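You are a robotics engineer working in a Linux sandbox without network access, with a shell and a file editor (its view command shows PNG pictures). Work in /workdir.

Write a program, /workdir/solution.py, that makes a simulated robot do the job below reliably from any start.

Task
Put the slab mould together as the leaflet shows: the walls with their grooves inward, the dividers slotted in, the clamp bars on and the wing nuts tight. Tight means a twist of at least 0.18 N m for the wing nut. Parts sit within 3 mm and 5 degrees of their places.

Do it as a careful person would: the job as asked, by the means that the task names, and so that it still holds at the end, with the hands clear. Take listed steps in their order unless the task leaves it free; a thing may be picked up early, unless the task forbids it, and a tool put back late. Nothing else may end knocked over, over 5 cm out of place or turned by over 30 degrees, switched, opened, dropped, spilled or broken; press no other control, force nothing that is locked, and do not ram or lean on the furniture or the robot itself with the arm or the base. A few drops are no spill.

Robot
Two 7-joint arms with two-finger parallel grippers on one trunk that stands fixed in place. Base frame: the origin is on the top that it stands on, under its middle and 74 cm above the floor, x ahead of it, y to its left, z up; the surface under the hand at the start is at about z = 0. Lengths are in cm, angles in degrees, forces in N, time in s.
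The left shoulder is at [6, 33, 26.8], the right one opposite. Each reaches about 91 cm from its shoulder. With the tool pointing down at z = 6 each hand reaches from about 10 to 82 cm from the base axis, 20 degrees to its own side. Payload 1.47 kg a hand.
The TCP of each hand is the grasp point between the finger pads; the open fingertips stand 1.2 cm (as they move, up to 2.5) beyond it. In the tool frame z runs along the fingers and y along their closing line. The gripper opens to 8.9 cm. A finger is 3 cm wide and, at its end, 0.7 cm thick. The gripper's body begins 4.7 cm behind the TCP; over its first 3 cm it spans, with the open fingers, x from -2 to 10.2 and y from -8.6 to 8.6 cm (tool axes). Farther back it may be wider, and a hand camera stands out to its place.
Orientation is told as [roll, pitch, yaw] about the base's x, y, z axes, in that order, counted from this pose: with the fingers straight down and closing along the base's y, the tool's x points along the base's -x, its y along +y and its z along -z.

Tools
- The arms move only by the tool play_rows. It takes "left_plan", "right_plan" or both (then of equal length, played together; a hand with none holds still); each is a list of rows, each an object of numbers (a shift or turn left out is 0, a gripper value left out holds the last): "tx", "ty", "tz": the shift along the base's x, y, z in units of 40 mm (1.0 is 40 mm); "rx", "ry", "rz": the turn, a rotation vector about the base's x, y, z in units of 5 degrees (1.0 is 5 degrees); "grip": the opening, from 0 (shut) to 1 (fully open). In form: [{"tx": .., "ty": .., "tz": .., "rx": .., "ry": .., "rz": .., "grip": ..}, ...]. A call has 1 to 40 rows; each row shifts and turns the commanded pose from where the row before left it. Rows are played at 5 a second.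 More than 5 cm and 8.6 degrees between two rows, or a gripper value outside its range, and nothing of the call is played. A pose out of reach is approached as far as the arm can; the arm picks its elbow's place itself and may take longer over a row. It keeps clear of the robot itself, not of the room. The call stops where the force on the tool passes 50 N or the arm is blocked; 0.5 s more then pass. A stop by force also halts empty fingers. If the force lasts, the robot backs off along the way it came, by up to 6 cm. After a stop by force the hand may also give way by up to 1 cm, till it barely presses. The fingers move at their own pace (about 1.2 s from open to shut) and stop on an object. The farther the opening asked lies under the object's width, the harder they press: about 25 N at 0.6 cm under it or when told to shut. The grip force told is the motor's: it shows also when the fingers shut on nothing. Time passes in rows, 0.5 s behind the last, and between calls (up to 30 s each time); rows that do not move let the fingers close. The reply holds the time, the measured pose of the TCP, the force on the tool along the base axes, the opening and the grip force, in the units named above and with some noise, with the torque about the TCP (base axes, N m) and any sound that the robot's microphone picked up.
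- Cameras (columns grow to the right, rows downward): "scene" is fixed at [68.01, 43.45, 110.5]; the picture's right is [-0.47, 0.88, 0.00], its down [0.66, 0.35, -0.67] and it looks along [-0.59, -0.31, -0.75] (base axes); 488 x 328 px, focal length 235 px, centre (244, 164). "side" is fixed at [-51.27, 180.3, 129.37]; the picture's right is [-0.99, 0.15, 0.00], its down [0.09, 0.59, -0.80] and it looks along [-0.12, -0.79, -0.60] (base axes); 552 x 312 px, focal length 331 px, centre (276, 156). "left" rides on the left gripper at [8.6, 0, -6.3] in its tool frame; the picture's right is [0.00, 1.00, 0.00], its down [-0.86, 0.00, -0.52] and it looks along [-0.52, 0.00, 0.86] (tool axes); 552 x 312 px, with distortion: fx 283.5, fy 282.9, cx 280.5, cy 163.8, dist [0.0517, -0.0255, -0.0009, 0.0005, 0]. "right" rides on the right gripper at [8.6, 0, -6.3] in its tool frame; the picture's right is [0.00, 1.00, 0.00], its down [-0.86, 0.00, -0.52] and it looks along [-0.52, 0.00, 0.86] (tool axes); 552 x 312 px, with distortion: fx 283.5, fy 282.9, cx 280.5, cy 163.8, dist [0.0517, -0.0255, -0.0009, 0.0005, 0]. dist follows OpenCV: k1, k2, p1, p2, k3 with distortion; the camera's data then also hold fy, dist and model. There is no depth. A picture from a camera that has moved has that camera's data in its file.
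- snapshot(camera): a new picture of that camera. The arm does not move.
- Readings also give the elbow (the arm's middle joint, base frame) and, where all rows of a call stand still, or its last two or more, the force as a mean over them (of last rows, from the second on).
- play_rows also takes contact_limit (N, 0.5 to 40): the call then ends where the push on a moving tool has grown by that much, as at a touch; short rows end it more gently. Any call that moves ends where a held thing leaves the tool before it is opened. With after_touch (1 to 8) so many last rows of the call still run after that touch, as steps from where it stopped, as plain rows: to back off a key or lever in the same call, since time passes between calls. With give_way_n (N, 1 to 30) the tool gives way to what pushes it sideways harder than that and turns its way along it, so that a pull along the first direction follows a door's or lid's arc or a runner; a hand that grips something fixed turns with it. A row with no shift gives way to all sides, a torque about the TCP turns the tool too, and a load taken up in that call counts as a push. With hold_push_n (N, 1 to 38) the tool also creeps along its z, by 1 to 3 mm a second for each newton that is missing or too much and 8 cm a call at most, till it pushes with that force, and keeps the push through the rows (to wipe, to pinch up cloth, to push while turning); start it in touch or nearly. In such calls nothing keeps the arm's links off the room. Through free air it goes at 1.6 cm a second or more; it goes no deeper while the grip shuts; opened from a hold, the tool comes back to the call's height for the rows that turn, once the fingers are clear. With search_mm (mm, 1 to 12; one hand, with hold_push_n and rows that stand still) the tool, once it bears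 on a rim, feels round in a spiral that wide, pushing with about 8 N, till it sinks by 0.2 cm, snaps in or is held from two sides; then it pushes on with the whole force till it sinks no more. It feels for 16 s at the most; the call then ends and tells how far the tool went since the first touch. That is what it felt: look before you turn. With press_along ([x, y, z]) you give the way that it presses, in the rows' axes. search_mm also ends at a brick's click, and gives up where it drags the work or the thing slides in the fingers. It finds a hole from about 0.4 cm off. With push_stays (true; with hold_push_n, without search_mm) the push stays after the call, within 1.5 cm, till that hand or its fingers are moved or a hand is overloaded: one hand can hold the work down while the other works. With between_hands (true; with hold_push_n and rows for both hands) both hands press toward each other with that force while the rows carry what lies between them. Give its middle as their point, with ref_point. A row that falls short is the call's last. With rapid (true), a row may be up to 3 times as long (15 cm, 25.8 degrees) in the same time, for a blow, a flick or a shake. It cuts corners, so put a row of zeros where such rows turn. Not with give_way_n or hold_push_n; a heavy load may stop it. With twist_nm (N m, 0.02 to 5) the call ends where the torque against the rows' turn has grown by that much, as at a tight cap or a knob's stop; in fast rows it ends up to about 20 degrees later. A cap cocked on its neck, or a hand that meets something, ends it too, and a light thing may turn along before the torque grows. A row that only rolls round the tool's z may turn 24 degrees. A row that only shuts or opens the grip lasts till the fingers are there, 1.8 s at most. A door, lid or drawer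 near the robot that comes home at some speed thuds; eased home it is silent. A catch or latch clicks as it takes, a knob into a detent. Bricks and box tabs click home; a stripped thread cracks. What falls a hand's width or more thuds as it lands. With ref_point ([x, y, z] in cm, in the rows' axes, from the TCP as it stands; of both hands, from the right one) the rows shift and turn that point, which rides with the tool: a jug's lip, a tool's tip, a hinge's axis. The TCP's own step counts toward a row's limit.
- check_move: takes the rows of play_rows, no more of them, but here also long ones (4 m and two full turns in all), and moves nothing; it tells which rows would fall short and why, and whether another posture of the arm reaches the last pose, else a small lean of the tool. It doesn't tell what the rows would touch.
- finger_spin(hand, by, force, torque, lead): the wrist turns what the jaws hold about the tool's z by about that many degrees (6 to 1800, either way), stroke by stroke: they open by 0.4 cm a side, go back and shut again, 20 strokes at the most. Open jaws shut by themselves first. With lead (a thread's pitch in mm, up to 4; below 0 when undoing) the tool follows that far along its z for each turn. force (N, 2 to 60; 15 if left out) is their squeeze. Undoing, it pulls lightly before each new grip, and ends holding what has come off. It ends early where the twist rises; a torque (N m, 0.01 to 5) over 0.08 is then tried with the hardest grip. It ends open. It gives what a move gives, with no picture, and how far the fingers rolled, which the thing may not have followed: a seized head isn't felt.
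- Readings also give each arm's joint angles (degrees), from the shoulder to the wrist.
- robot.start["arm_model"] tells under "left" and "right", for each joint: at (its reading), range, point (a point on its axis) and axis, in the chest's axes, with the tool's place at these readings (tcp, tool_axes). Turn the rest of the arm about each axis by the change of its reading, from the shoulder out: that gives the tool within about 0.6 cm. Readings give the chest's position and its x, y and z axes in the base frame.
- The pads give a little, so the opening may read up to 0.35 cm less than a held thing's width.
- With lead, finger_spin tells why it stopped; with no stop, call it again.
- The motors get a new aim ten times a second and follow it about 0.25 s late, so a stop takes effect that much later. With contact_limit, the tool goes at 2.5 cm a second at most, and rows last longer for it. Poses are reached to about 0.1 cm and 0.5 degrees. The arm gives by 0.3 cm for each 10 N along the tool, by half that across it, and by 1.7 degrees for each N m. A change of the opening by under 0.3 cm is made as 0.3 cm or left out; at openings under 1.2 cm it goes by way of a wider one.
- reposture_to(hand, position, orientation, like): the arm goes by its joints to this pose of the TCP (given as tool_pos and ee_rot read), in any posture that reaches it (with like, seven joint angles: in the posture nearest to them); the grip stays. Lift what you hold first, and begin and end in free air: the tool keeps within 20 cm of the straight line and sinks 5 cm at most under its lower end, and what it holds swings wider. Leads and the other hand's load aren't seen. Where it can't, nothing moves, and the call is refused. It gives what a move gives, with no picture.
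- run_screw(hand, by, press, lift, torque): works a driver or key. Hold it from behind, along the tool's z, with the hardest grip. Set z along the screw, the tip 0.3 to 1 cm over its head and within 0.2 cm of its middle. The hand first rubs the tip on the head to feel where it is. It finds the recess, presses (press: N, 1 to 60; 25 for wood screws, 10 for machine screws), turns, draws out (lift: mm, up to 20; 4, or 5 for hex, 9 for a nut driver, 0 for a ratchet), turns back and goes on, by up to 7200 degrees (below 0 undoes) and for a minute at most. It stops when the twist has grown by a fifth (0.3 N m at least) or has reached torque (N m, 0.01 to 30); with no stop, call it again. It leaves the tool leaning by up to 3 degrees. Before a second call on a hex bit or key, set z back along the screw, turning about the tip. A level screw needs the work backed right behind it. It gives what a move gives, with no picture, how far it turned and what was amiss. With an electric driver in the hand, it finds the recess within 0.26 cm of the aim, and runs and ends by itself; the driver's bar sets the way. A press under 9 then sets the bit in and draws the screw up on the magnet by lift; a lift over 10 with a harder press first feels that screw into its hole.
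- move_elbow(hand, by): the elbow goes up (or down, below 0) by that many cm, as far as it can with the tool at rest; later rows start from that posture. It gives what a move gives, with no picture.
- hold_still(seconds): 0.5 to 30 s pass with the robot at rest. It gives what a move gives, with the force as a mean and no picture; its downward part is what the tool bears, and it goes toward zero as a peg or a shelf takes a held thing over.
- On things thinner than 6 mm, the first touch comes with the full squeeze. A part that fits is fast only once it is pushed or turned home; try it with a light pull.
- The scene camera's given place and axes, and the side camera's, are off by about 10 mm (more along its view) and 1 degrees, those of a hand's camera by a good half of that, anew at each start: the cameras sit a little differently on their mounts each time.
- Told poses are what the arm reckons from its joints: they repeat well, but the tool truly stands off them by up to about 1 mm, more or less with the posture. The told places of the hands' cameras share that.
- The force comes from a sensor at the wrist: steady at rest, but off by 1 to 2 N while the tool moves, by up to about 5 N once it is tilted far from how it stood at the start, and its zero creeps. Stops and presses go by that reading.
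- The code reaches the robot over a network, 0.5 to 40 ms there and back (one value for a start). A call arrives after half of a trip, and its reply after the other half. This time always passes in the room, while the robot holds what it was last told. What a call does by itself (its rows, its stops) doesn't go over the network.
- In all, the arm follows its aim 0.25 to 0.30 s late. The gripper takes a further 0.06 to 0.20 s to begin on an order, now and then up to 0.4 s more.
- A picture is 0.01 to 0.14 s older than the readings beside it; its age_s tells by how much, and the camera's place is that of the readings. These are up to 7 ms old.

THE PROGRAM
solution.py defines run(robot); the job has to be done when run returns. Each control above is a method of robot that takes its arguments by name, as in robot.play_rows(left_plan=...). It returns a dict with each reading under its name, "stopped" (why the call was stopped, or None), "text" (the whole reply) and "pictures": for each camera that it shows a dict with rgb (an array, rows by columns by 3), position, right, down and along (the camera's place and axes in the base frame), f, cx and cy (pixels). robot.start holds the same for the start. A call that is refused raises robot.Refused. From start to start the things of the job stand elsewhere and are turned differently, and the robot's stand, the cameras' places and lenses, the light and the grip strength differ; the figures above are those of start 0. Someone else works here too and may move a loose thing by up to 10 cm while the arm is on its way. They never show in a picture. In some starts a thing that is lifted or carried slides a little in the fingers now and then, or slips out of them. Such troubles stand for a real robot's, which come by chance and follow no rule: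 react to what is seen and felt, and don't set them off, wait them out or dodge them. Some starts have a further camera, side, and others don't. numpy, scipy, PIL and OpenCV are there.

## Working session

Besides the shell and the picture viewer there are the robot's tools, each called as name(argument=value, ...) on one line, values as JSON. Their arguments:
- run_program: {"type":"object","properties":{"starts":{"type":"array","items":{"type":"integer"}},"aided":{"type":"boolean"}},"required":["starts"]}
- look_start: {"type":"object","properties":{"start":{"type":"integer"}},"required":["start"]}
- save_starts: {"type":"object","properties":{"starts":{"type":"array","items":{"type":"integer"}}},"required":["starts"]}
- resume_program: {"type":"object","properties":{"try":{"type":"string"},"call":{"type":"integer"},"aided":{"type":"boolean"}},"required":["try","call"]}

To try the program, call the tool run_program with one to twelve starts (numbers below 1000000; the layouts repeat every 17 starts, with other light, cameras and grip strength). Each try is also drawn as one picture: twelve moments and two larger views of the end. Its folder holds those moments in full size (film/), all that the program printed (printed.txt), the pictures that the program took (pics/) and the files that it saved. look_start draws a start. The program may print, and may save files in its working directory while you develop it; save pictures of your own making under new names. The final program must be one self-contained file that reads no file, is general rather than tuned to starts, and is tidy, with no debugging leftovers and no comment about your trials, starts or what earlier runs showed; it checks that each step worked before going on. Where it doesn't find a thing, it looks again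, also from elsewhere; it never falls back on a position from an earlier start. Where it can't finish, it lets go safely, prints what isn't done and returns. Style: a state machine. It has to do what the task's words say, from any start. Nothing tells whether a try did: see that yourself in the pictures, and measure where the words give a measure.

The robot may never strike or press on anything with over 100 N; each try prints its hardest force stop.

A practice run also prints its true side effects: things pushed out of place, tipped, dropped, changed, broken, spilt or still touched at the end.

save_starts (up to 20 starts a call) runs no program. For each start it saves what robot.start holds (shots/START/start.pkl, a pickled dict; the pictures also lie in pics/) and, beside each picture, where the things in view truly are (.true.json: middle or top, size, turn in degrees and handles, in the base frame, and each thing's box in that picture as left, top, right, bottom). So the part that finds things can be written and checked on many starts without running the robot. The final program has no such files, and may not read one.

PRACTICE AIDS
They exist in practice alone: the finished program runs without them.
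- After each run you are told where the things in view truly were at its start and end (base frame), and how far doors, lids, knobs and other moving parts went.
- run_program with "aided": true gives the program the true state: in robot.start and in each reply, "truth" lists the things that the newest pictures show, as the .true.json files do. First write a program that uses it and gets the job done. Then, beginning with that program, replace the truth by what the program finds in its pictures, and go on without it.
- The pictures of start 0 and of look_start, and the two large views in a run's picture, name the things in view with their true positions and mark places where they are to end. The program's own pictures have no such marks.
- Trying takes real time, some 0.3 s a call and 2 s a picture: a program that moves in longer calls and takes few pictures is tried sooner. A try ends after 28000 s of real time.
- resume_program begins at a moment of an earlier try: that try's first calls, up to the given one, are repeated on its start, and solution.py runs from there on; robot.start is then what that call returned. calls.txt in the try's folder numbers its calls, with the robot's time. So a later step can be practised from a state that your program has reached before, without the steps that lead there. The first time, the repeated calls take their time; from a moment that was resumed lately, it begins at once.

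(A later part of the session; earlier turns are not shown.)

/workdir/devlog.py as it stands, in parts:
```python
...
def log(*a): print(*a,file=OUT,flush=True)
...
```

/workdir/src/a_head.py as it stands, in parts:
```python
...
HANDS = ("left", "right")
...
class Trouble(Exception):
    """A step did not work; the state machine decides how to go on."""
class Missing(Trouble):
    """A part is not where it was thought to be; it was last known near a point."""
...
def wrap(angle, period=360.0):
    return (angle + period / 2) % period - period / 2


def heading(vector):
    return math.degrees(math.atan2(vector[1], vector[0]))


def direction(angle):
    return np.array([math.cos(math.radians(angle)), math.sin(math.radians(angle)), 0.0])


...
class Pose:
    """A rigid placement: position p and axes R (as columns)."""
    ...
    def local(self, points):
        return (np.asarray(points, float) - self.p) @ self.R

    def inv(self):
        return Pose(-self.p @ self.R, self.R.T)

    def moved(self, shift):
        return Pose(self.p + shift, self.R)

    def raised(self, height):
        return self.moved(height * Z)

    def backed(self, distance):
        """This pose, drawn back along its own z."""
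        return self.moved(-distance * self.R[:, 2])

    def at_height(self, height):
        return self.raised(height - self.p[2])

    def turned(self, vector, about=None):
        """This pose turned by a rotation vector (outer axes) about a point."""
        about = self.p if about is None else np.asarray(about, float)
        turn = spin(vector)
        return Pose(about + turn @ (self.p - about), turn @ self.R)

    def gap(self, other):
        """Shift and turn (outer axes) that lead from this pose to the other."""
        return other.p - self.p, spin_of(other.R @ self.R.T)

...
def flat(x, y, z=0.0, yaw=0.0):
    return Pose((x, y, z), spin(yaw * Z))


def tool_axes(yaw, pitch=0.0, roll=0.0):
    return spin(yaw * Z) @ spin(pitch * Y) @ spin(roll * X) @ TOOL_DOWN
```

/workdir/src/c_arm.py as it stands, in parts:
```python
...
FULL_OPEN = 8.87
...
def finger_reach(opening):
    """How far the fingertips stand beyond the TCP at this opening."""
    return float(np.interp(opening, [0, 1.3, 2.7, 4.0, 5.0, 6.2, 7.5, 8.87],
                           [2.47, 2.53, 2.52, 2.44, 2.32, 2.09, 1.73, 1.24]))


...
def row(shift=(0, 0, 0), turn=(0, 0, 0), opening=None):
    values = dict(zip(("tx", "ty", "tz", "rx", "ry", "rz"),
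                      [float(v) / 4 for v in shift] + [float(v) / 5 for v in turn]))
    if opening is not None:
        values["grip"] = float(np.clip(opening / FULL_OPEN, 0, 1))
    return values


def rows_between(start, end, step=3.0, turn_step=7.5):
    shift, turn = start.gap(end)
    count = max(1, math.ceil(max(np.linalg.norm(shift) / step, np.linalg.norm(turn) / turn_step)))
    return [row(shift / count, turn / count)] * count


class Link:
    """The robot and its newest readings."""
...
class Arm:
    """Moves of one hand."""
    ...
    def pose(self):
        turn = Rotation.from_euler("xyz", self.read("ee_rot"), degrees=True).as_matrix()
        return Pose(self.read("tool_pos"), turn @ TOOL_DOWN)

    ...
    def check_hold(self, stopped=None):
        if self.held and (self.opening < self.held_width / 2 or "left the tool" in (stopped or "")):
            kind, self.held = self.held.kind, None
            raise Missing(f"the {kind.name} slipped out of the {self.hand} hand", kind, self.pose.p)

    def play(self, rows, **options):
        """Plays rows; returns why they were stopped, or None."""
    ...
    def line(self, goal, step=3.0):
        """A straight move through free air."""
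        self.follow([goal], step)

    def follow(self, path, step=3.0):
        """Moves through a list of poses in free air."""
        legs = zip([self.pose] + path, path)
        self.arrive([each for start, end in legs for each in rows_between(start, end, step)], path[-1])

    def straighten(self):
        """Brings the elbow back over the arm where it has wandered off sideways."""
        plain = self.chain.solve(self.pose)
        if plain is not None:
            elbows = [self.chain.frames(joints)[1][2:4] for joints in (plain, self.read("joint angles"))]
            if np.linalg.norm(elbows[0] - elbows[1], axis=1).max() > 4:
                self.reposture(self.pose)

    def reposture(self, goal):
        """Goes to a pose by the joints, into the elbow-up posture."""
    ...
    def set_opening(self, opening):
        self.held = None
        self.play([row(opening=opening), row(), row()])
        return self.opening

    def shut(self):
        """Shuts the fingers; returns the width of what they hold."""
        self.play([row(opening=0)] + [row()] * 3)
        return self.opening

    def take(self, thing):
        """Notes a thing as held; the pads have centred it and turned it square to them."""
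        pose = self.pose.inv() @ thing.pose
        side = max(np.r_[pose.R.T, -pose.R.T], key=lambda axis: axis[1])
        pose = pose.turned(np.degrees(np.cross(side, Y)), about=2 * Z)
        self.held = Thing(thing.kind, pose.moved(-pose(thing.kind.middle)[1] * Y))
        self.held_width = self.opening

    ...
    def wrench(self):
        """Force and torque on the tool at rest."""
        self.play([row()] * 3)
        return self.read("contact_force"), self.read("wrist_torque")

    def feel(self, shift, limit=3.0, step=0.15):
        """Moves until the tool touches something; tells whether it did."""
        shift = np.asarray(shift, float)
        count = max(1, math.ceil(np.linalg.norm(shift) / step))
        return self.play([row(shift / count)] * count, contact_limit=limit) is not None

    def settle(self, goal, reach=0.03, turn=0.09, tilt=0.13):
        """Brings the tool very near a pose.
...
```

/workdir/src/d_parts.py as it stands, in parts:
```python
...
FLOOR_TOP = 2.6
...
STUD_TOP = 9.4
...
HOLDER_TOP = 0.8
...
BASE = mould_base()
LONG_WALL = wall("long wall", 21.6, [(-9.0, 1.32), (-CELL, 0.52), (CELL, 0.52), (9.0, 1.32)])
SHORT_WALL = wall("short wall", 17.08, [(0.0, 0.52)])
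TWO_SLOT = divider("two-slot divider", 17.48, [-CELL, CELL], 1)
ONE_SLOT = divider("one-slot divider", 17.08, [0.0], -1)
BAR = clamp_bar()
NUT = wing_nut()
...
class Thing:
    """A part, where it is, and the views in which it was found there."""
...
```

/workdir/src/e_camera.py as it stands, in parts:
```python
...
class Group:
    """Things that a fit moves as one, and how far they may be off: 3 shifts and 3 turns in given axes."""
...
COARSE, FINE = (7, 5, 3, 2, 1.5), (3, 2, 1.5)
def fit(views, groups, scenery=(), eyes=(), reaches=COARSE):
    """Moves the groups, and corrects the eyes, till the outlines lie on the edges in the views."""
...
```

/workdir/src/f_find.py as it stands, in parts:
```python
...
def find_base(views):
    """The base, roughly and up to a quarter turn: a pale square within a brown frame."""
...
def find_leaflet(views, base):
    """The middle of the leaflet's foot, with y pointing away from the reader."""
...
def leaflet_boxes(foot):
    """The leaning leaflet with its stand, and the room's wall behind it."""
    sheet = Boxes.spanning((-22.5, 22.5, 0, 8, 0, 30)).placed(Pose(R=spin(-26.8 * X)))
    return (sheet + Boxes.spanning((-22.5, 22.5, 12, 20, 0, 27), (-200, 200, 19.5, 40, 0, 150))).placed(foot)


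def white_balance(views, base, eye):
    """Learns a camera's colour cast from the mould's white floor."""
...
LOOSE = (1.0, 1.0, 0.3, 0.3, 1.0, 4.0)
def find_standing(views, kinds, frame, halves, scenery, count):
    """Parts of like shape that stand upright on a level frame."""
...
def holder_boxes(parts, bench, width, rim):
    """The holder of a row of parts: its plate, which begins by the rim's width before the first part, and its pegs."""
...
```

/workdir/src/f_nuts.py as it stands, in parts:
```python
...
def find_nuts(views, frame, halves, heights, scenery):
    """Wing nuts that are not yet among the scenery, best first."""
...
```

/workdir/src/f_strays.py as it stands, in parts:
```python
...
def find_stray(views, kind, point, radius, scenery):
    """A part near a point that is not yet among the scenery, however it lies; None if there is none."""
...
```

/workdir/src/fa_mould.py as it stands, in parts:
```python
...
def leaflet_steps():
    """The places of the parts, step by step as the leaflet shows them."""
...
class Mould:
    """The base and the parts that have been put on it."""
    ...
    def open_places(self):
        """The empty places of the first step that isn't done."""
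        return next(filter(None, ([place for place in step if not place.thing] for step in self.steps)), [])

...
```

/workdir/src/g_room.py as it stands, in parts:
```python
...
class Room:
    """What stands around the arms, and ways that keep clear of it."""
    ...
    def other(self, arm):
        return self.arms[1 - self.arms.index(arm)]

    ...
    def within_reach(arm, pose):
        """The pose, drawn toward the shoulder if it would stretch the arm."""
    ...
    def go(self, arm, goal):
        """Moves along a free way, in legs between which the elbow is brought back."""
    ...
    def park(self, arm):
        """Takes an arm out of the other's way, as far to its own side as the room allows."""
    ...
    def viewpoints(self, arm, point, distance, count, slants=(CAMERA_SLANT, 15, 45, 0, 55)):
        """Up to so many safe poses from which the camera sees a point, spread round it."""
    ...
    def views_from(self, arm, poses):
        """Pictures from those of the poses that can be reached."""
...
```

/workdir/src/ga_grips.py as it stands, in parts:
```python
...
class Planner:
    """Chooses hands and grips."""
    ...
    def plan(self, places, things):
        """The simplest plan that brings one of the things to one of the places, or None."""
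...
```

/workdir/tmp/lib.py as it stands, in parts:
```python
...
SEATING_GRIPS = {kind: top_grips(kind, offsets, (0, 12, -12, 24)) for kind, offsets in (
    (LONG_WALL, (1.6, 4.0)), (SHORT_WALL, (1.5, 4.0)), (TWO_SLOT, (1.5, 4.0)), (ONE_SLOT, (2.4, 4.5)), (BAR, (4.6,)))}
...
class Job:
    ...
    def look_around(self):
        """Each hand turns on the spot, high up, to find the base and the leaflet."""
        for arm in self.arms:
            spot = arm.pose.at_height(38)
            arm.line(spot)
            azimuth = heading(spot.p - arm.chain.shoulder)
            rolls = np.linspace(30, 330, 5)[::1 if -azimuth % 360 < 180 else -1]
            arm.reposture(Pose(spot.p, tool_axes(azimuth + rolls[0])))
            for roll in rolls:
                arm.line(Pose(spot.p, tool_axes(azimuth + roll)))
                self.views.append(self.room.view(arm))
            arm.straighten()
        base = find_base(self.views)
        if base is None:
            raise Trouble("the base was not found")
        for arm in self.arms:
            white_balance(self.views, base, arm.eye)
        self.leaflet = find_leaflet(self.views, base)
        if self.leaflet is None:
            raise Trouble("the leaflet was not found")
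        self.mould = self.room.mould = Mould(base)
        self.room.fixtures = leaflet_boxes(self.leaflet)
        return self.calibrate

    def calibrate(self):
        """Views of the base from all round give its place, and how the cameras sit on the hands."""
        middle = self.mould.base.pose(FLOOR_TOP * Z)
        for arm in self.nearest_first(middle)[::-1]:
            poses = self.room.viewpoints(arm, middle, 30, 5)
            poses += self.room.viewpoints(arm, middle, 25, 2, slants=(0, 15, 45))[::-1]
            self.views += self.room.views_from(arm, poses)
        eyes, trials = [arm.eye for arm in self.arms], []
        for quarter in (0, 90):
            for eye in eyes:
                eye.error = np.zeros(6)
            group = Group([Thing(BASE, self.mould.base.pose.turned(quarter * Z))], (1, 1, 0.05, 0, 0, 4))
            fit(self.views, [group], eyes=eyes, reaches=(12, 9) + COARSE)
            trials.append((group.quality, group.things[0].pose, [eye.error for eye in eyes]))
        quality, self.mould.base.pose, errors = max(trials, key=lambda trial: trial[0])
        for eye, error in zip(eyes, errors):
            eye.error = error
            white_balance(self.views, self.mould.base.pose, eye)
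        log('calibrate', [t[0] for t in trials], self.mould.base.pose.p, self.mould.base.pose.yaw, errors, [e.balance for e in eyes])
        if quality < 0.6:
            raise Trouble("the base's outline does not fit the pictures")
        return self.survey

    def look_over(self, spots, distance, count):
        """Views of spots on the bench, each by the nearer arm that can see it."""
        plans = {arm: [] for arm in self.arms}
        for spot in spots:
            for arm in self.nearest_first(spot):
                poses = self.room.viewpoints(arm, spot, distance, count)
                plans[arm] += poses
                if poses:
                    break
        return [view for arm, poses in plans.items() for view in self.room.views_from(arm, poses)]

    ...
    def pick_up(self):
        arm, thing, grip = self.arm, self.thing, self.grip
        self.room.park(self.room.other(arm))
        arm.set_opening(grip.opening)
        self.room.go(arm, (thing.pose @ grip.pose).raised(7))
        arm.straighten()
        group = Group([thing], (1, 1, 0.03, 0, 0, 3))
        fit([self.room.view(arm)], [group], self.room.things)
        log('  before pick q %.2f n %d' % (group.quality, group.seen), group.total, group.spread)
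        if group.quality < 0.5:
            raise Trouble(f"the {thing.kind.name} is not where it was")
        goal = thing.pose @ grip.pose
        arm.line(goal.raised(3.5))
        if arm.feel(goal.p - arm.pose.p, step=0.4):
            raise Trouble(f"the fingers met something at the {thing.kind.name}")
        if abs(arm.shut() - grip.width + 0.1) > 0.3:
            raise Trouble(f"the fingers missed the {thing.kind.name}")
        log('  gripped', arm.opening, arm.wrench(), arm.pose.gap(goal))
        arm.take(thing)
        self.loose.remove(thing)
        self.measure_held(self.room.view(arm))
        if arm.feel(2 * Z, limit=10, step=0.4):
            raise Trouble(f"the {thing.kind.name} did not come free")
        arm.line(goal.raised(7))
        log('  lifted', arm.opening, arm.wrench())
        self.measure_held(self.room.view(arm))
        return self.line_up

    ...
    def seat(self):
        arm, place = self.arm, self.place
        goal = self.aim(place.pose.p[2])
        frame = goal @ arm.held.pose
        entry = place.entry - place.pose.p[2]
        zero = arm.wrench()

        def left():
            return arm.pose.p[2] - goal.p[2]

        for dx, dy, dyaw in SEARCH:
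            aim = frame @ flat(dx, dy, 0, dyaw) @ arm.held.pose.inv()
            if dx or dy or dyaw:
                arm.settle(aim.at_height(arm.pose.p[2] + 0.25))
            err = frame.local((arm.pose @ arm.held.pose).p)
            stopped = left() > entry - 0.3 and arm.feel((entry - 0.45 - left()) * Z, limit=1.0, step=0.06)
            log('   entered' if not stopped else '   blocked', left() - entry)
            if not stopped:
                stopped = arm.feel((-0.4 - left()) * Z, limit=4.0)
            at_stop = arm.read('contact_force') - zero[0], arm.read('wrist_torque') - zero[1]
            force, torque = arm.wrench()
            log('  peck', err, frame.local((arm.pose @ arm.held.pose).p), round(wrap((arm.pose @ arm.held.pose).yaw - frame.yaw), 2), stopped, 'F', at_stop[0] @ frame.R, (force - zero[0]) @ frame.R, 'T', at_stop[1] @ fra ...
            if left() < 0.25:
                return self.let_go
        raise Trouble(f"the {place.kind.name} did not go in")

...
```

View /workdir/tmp/m1.png

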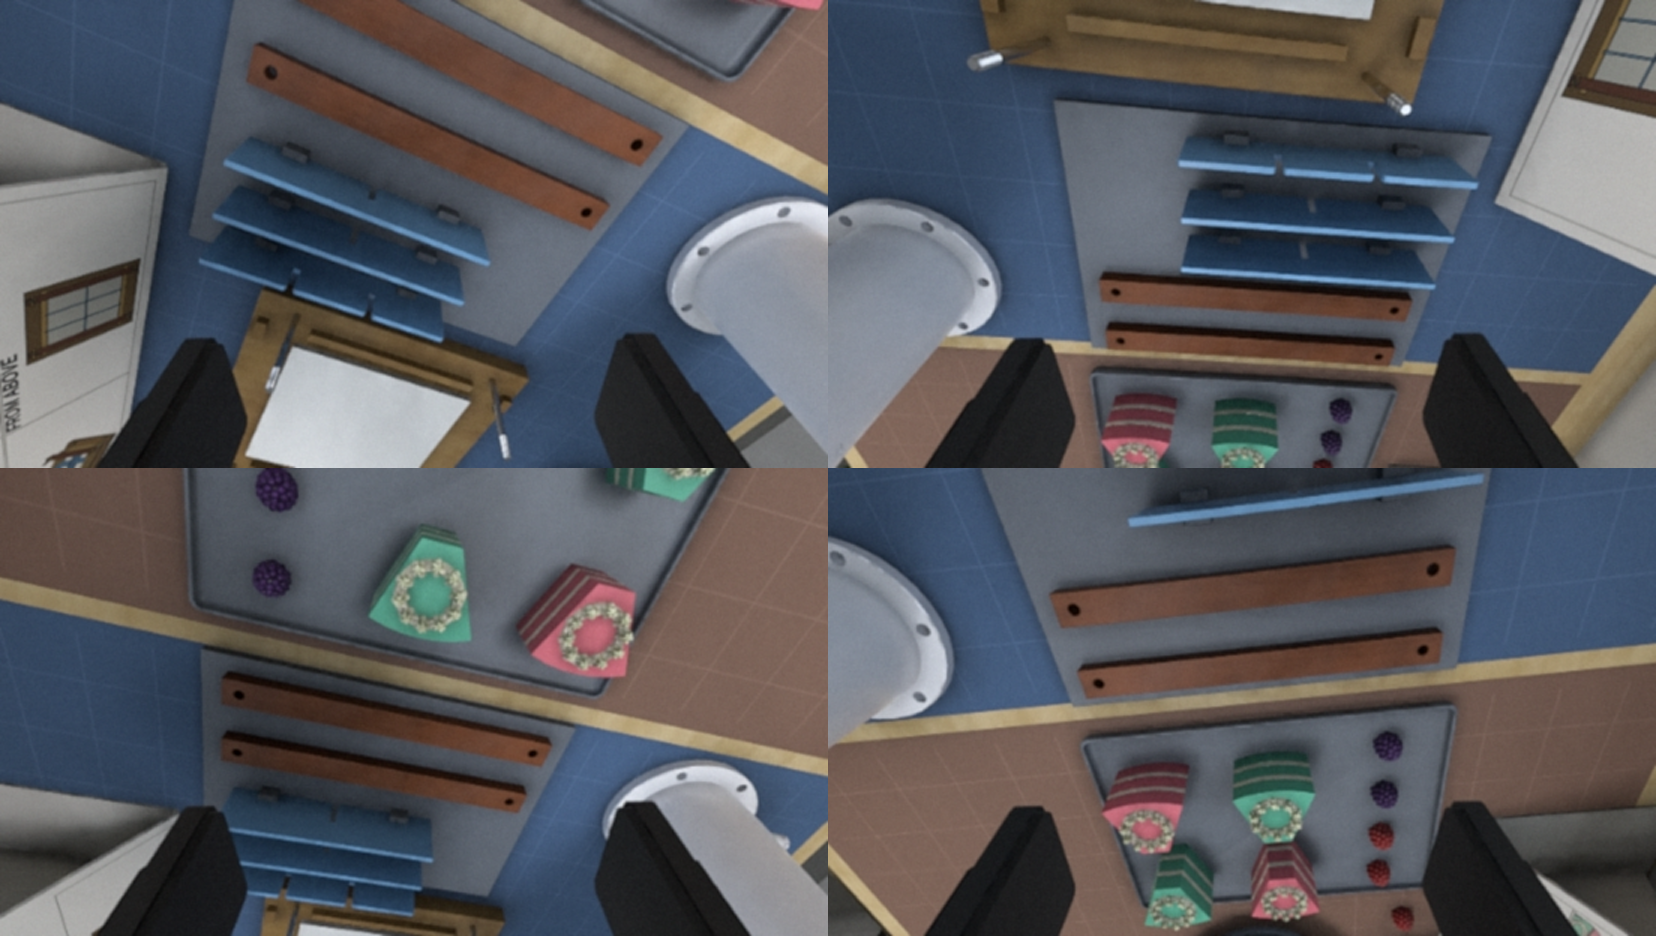

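```bash
cd /workdir && cat > src/h_job.py <<'E'


# ---------------------------------------------------------------- the job

OUTLOOKS = ((28, 20, 42), (44, 14, 42), (14, 52, 42))
PECKS = [(0, 0, 0), (0, 0.06, 0), (0, -0.06, 0), (0.07, 0, 0), (-0.07, 0, 0), (0, 0, 0.4), (0, 0, -0.4),
         (0.06, 0.1, 0), (-0.06, -0.1, 0), (-0.12, 0.05, 0), (0.12, -0.05, 0)]
NUDGES = [(0, 0), (0.09, 0), (-0.09, 0), (0.17, 0), (-0.17, 0), (0, 0.09), (0, -0.09)]
REACHES = [(0, 0), (0, 0.2), (0, -0.2), (0, 0.4), (0, -0.4), (0.4, 0), (-0.4, 0)]
TIGHT = 0.28
SETBACKS_PER_PART, SETBACKS_IN_ALL = 8, 30


class Job:
    """The state machine. Each state is a method that returns the next state, or None at the end."""

    def __init__(self, robot):
        link = Link(robot)
        self.arms = [Arm(link, hand) for hand in HANDS]
        self.room = Room(self.arms)
        self.planner = Planner(self.room)
        self.views, self.bench = [], None
        self.plan = self.missing = self.stray = None
        self.setbacks = self.all_setbacks = 0

    @property
    def mould(self):
        return self.room.mould

    @property
    def hold(self):
        return self.plan.holds[0]

    def nearest_first(self, point):
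        return sorted(self.arms, key=lambda arm: np.linalg.norm((point - arm.chain.shoulder)[:2]))

    # ------------------------------------------------------------ finding everything

    def look_around(self):
        """Each hand turns on the spot, high up, to find the base and the leaflet."""
        for arm in self.arms:
            arm.line(arm.pose.at_height(max(38, arm.pose.p[2])))
            spot = arm.pose.p
            if self.setbacks:
                spot = OUTLOOKS[self.setbacks % len(OUTLOOKS)] * np.array([1, np.sign(arm.chain.shoulder[1]), 1])
                self.room.park(self.room.other(arm))
            azimuth = heading(spot - arm.chain.shoulder)
            rolls = np.linspace(30, 330, 5)[::1 if (arm.pose.yaw + 180 - azimuth) % 360 < 180 else -1]
            arm.reposture(Pose(spot, tool_axes(azimuth + rolls[0])))
            for roll in rolls:
                arm.line(Pose(spot, tool_axes(azimuth + roll)))
                self.views.append(self.room.view(arm))
            arm.straighten()
        base = find_base(self.views)
        if base is None:
            raise Trouble("the base was not found")
        for arm in self.arms:
            white_balance(self.views, base, arm.eye)
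        leaflet = find_leaflet(self.views, base)
        if leaflet is None:
            raise Trouble("the leaflet was not found")
        self.room.mould, self.room.fixtures = Mould(base), leaflet_boxes(leaflet)
        self.bench = Pose(base.p, leaflet.R)
        return self.calibrate

    def calibrate(self):
        """Views of the base from all round give its place, and how the cameras sit on the hands."""
        base = self.mould.base
        middle = base.pose(FLOOR_TOP * Z)
        for arm in self.nearest_first(middle)[::-1]:
            poses = self.room.viewpoints(arm, middle, 30, 5)
            poses += self.room.viewpoints(arm, middle, 25, 2, slants=(0, 15, 45))[::-1]
            self.views += self.room.views_from(arm, poses)
        eyes, trials = [arm.eye for arm in self.arms], []
        for quarter in (0, 90):
            for eye in eyes:
                eye.error = np.zeros(6)
            group = Group([Thing(BASE, base.pose.turned(quarter * Z))], (1, 1, 0.05, 0, 0, 4))
            fit(self.views, [group], eyes=eyes, reaches=(12, 9) + COARSE)
            trials.append((group.quality, group.things[0].pose, [eye.error for eye in eyes]))
        quality, base.pose, errors = max(trials, key=lambda trial: trial[0])
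        log('  calibrate', [t[0] for t in trials], base.pose.p, base.pose.yaw, errors)
        if quality < 0.6:
            raise Trouble("the base's outline does not fit the pictures")
        for eye, error in zip(eyes, errors):
            eye.error = error
            white_balance(self.views, base.pose, eye)
        return self.survey

    def look_over(self, spots, distance, count):
        """Views of spots on the bench, each by the nearer arm that can see it."""
        plans = {arm: [] for arm in self.arms}
        for spot in spots:
            wanted = count
            for arm in self.nearest_first(spot):
                poses = self.room.viewpoints(arm, spot, distance, wanted) if wanted else []
                plans[arm] += poses
                wanted -= len(poses)
        return [view for arm, poses in plans.items() for view in self.room.views_from(arm, poses)]

    def survey(self):
        """Finds the parts in their holders and the wing nuts on the bench."""
        room, base = self.room, self.mould.base
        self.views += self.look_over(self.bench([(x, 3, 3) for x in (-36, -22, 22, 36)]), 30, 2)
        for kinds, count in (([LONG_WALL], 2), ([SHORT_WALL], 2), ([ONE_SLOT, TWO_SLOT], 3), ([BAR], 2)):
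            frame = self.bench.at_height(base.pose.p[2] + HOLDER_TOP)
            room.loose += find_standing(self.views, kinds, frame, (56, 28), room.things, count)
        groups = [Group([base], (1, 1, 0.1, 0, 0, 4))] + [Group([thing], LOOSE) for thing in room.loose]
        fit(self.views, groups, eyes=[arm.eye for arm in self.arms], reaches=(5,) + FINE)
        self.mould.level = base.pose.p[2]
        for kinds, width, rim in (((LONG_WALL, SHORT_WALL), 20.0, 2.5), ((ONE_SLOT, TWO_SLOT), 21.5, 1.75)):
            parts = [thing for thing in room.loose if thing.kind in kinds]
            if parts:
                boxes, free_spots = holder_boxes(parts, self.bench, width, rim)
                room.fixtures += boxes
                room.free_spots += free_spots
        room.loose += find_nuts(self.views, self.bench, (65, 50), (0.9,), room.things)
        log('  eyes', [a.eye.error for a in self.arms], [round(g.quality, 2) for g in groups], 'base', base.pose.p, base.pose.yaw)
        log(*['  found %s %s %.1f\n' % (t.kind.name, t.middle, t.pose.yaw) for t in room.loose])
        self.setbacks = 0
        return self.choose

    def find(self, views, kind, point, radius):
        """Adds a part that the views show near a point to those known; tells whether there was one."""
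        if kind is NUT:
            found = find_nuts(views, flat(*point[:2]), (radius, radius), (0.9, 3.0, 8.5), self.room.things)
        else:
            found = list(filter(None, [find_stray(views, kind, point, radius, self.room.things)]))
        log('  find', kind.name, point, [(t.middle, t.pose.R[2]) for t in found])
        self.room.loose += found
        self.stray = min(found, key=lambda thing: np.linalg.norm(thing.middle - point), default=None)
        return bool(found)

    def search_near(self):
        """Looks from all sides where a part was last known to be, and then round that spot."""
        kind, spot = self.missing.kind, np.r_[self.missing.point[:2], 2.0]
        views = self.look_over([spot], 28, 4)
        if not self.find(views, kind, spot, 15):
            views += self.look_over([spot + 17 * direction(angle) for angle in range(0, 360, 90)], 30, 2)
            self.find(views, kind, spot, 30)
        return self.choose

    def search_wide(self):
        """Looks over the whole bench, spot by spot, for a part of the kind that is wanted next."""
        kind = self.mould.open_places()[0].kind
        spots = self.bench([(x, y, 2) for x in (0, -28, 28, -52, 52) for y in (4, -20)])
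        for spot in spots:
            if self.find(self.look_over([spot], 32, 3), kind, spot, 20):
                return self.choose
        print(f"No {kind.name} was found.")
        return self.give_up

    # ------------------------------------------------------------ fetching a part

    def choose(self):
        """Chooses the next part, its place, the hands and the grips; a part that had strayed goes first."""
        places = self.mould.open_places()
        if not places:
            return self.finish
        things = [thing for thing in self.room.loose if thing.kind is places[0].kind]
        if not things:
            return self.search_wide
        self.plan = self.stray in things and self.planner.plan(places, [self.stray]) or self.planner.plan(places, things)
        if not self.plan:
            self.room.loose.remove(things[0])
            raise Missing(f"no way was found to fetch a {things[0].kind.name}", things[0].kind, things[0].middle)
        log('  plan', self.plan.thing.kind.name, self.plan.thing.middle, [(h.arm.hand, h.grip.pose.p, h.grip.pose.R[:, 2], round(h.cost, 1), h.place and h.place.pose.p, h.turn) for h in self.plan.holds], [m.p for m in self.plan.meetings], self.plan.spot and self.plan.spot.p)
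        return self.hover

    def hover(self):
        """Looks at the part from just above; if it has moved, the plan is made anew."""
        thing, arm, grip = self.plan.thing, self.hold.arm, self.hold.grip
        self.room.park(self.room.other(arm))
        arm.set_opening(grip.opening)
        self.room.go(arm, (thing.pose @ grip.pose).backed(7))
        arm.straighten()
        before = thing.pose
        if not relocate(thing, self.room.view(arm), self.room.things):
            self.room.loose.remove(thing)
            raise Missing(f"the {thing.kind.name} is not where it was", thing.kind, thing.middle)
        shift, turn = before.gap(thing.pose)
        log('  relocated', shift, turn)
        return self.choose if np.linalg.norm(shift) > 1 or np.linalg.norm(turn) > 15 else self.pick_up

    def pick_up(self):
        thing, arm, grip = self.plan.thing, self.hold.arm, self.hold.grip
        goal = thing.pose @ grip.pose
        if thing.kind is NUT:
            goal = Pose(goal.p, tool_axes(0) @ nearest_level_turn(tool_axes(0), goal.R, arm.pose.R)) if False else goal
        along = goal.R[:, 2]
        try:
            arm.line(goal.backed(3.5))
            touched = arm.feel(goal.p + 0.3 * grip.low * along - arm.pose.p, step=0.3)
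            log('  down', touched, arm.pose.gap(goal))
            if touched and (goal.p - arm.pose.p) @ along > 0.5:
                raise Trouble(f"the fingers met something at the {thing.kind.name}")
            if touched:
                arm.play([row(-(0.12 + finger_reach(grip.width) - finger_reach(grip.opening)) * along), row()])
            if not grip.fits(arm.shut()):
                raise Trouble(f"the fingers missed the {thing.kind.name}")
            log('  gripped', arm.opening, grip.width, arm.pose.gap(goal))
            if arm.feel(2 * Z, limit=10, step=0.4) and arm.opening > grip.width / 2:
                raise Trouble(f"the {thing.kind.name} did not come free")
        except Trouble:
            self.planner.failed_picks.append(goal)
            arm.release(grip.opening)
            raise
        self.room.loose.remove(thing)
        arm.take(Thing(thing.kind, thing.pose.raised(2)), grip.width)
        arm.line(self.room.within_reach(arm, arm.pose.raised(5)))
        return self.carry

    def carry(self):
        if len(self.plan.holds) > 1:
            return self.hand_over
        return self.lay_down if self.plan.spot else self.line_up

    def hand_over(self):
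        """The other hand takes the part in free air."""
        (giver, taker), (given, grip) = zip(*[(hold.arm, hold.grip) for hold in self.plan.holds[:2]])
        meeting = self.plan.meetings[0]
        self.room.park(taker)
        self.room.go(giver, meeting @ given.pose)
        giver.straighten()
        taker.set_opening(grip.opening)
        self.room.go(taker, (giver.load.pose @ grip.pose).backed(7))
        try:
            refit_held(giver, [self.room.view(giver), self.room.view(taker)])
            self.reach_for(giver, taker, grip)
        except Trouble:
            taker.release(grip.opening)
            raise
        taker.take(giver.load, grip.width)
        self.plan.holds.pop(0)
        self.plan.meetings.pop(0)
        giver.release(given.opening)
        self.room.park(giver)
        return self.carry

    @staticmethod
    def reach_for(giver, taker, grip):
        """Feels in with open fingers, a little to one side after each bump, and shuts them on the giver's part."""
        for aside in REACHES:
            giver.check_hold()
            goal = giver.load.pose @ grip.pose @ Pose(np.r_[aside, 0])
            taker.line(goal.backed(3.5))
            bumped = taker.feel(goal.p - taker.pose.p, limit=2.5, step=0.25)
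            log('  reach', aside, bumped, taker.pose.gap(goal))
            if not bumped or np.linalg.norm(goal.p - taker.pose.p) < 0.25:
                width = taker.shut()
                log('  taken', width, taker.wrench())
                giver.check_hold()
                if grip.fits(width):
                    return
                taker.set_opening(grip.opening)
            taker.line(taker.pose.backed(3.5 - np.linalg.norm(goal.p - taker.pose.p)))
        raise Trouble(f"the {taker.hand} hand could not take the {giver.held.kind.name}")

    def lay_down(self):
        """Lays the part on a free spot, to be fetched from there."""
        arm, grip, kind = self.hold.arm, self.hold.grip, self.plan.thing.kind
        self.room.go(arm, (self.plan.spot @ grip.pose).raised(2.5))
        if not arm.feel(-4 * Z, limit=2.0):
            raise Trouble(f"the {kind.name} found nothing to lie on")
        thing = arm.load
        arm.release(grip.opening)
        self.missing = Missing("", kind, thing.middle)
        return self.search_near

    # ------------------------------------------------------------ putting it in its place

    def aim(self, height, aside=(0, 0, 0)):
        """The tool's pose that holds the part over its place, with its foot so high over the base's."""
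        target = self.mould.target(self.hold.place, self.hold.turn).at_height(self.mould.base.pose.p[2] + height)
        return target @ flat(aside[0], aside[1], 0, aside[2]) @ self.hold.arm.held.pose.inv()

    @property
    def foot(self):
        """Height of the held part's foot over the base's."""
        return self.hold.arm.load.pose.p[2] - self.mould.base.pose.p[2]

    def measure(self, doubt):
        """One view shows both the held part and the mould."""
        arm = self.hold.arm
        view = self.room.view(arm)
        refit_level(arm, view)
        self.mould.measure([view], self.room.things + [arm.load], doubt)

    def line_up(self):
        """Brings the part over its place; a touch on a level rest beside it levels it and tells its height."""
        arm, place = self.hold.arm, self.hold.place
        arm.held.pose = arm.held.pose @ max(place.kind.symmetries, key=lambda symmetry: np.sum(
            (arm.held.pose @ symmetry).R * SEATING_GRIPS[place.kind][0].pose.R.T * [[0], [0], [1]]))
        self.room.park(self.room.other(arm))
        self.room.go(arm, self.aim(STUD_TOP + 2.5))
        arm.straighten()
        self.measure(1.0)
        aside = self.mould.base.pose.R @ place.rest * [1, 1, 0]
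        arm.follow([self.aim(STUD_TOP + 2.5).moved(aside), self.aim(place.rest[2] + 1.5).moved(aside)])
        touched = arm.feel(-2.5 * Z, limit=place.kind.levelling_push, step=0.12)
        log('  rest', touched, self.foot - place.rest[2], arm.wrench())
        if touched:
            load = arm.load.pose
            level = load.turned(-math.degrees(math.asin(-load.R[2, 0])) * load.R[:, 1], arm.pose(1.5 * Z))
            arm.held.pose = arm.pose.inv() @ level.at_height(self.mould.base.pose.p[2] + place.rest[2])
        arm.line(arm.pose.raised(max(0.5, place.entry + 0.5 - self.foot)))
        if not touched:
            raise Trouble(f"the {place.kind.name} did not meet the mould")
        for _ in range(2):
            arm.settle(self.aim(place.entry + 0.5))
            self.measure(0.15)
            log('  line up', arm.pose.gap(self.aim(place.entry + 0.5)))
        return self.seat

    def seat(self):
        """Lowers the part very gently, a little to one side each time that it stands on a rim."""
        arm, place = self.hold.arm, self.hold.place
        for aside in PECKS:
            arm.settle(self.aim(place.entry + 0.3, np.multiply(aside, place.kind.play)))
            log('   peck', aside, self.mould.target(place, self.hold.turn).local(arm.load.pose.p), round(wrap(arm.load.pose.yaw - self.mould.target(place, self.hold.turn).yaw), 2))
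            arm.feel((place.entry - 0.45 - self.foot) * Z, limit=1.0, step=0.06)
            log('     at', round(self.foot - place.entry, 2))
            if self.foot < place.entry - 0.3:
                if place.kind is NUT:
                    return self.screw
                if self.press_home():
                    return self.let_go
            arm.play(rows_between(arm.pose, arm.pose.raised(place.entry + 0.3 - self.foot), 0.5))
        raise Trouble(f"the {place.kind.name} did not go in")

    def press_home(self):
        """Slides the part down in its guides, with a nudge where it catches; tells whether it is seated."""
        arm, place = self.hold.arm, self.hold.place
        axes, last = arm.load.pose.R, np.zeros(2)
        for nudge in NUDGES:
            if any(nudge):
                arm.play([row(0.25 * Z), row(axes[:, :2] @ (nudge - last))])
                last = np.array(nudge)
            arm.feel((place.pose.p[2] - 0.3 - self.foot) * Z, limit=4.5)
            log('   pressed', nudge, round(self.foot - place.pose.p[2], 2), [w @ axes for w in arm.wrench()])
            if self.foot - place.pose.p[2] < 0.15:
                return True
        return False

    def let_go(self):
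        """Lets go, and checks from above that the part is in its place."""
        arm, place = self.hold.arm, self.hold.place
        thing = Thing(place.kind, self.mould.target(place, self.hold.turn))
        arm.release(self.hold.grip.opening, 9)
        place.thing = thing
        arm.set_opening(FULL_OPEN)
        astray = self.mould.measure([self.room.view(arm)], self.room.things)
        log(*['     %s %s %.2f\n' % (p.kind.name, (self.mould.base.pose.inv() @ p.thing.pose).p - p.pose.p, wrap((self.mould.base.pose.inv() @ p.thing.pose).yaw - p.pose.yaw, 180)) for p in self.mould.places if p.thing])
        if thing in astray:
            place.thing = None
            raise Missing(f"the {place.kind.name} does not sit in its place", place.kind, thing.middle)
        self.setbacks = 0
        return self.choose

    def screw(self):
        """Turns the wing nut down in half turns, and tightens it."""
        arm, place = self.hold.arm, self.hold.place
        arm.feel(-0.5 * Z, limit=2.5, step=0.08)
        log('  on stud', self.foot, arm.wrench())
        nut = arm.load
        start = Pose(nut.pose.p, tool_axes(arm.pose.yaw + 180)).at_height(nut.pose.p[2] + 1.3).backed(finger_reach(NUT.width))
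        tight = arm.twist(180, nut.pose.p)
        for stroke in range(1, 20):
            if tight:
                break
            arm.set_opening(STROKE_OPENING)
            arm.roll_to(start.raised(-min(0.05 * stroke, 0.6)))
            if not self.hold.grip.fits(arm.shut()):
                raise Trouble("the fingers missed the wing nut on its stud")
            tight = arm.twist(180, arm.pose.p)
        torque = arm.tighten(TIGHT) if tight else 0.0
        log('  tightened', torque, stroke)
        arm.release(STROKE_OPENING)
        place.thing = Thing(NUT, flat(*nut.pose.p[:2], self.mould.target(place).p[2], arm.pose.yaw))
        self.setbacks = 0
        return self.choose

    # ------------------------------------------------------------ setbacks and the end

    def setback(self, state, trouble):
        """The state to go on with after a trouble."""
        print(f"Setback: {trouble}.")
        self.setbacks += 1
        self.all_setbacks += 1
        if state in (self.give_up, self.finish):
            return None
        if self.setbacks > SETBACKS_PER_PART or self.all_setbacks > SETBACKS_IN_ALL:
            return self.give_up
        if state in (self.look_around, self.calibrate):
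            return self.look_around
        if isinstance(trouble, Missing):
            self.missing = trouble
            return self.search_near
        return self.regroup

    def regroup(self):
        """Lifts the hands clear, and takes the job up again."""
        for arm in self.arms:
            if arm.pose.p[2] < 20:
                arm.feel((20 - arm.pose.p[2]) * Z, limit=10, step=0.5)
                arm.straighten()
        return self.carry if any(arm.held for arm in self.arms) else self.choose

    def give_up(self):
        """Lays down what a hand still holds."""
        for arm in self.arms:
            if arm.held:
                with contextlib.suppress(Trouble):
                    self.room.go(arm, (self.plan.thing.pose @ arm.held.pose.inv()).raised(3))
                arm.feel(-arm.pose.p[2] * Z, step=0.3)
                arm.release(arm.opening + 1.5)
        return self.finish

    def finish(self):
        """Takes the hands away, and tells what isn't done."""
        places = self.mould.places if self.mould else [place for step in leaflet_steps() for place in step]
        left = [place.kind.name for place in places if not place.thing]
        print("Not done: " + ", ".join(left) + "." if left else "The mould is put together.")
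        for arm in self.arms:
            with contextlib.suppress(Trouble):
                self.room.park(arm)
        return None


def run(robot):
    job = Job(robot)
    state = job.look_around
    while state:
        try:
            state = state()
        except Trouble as trouble:
            state = job.setback(state, trouble)
E
```

```text
(no output)
```

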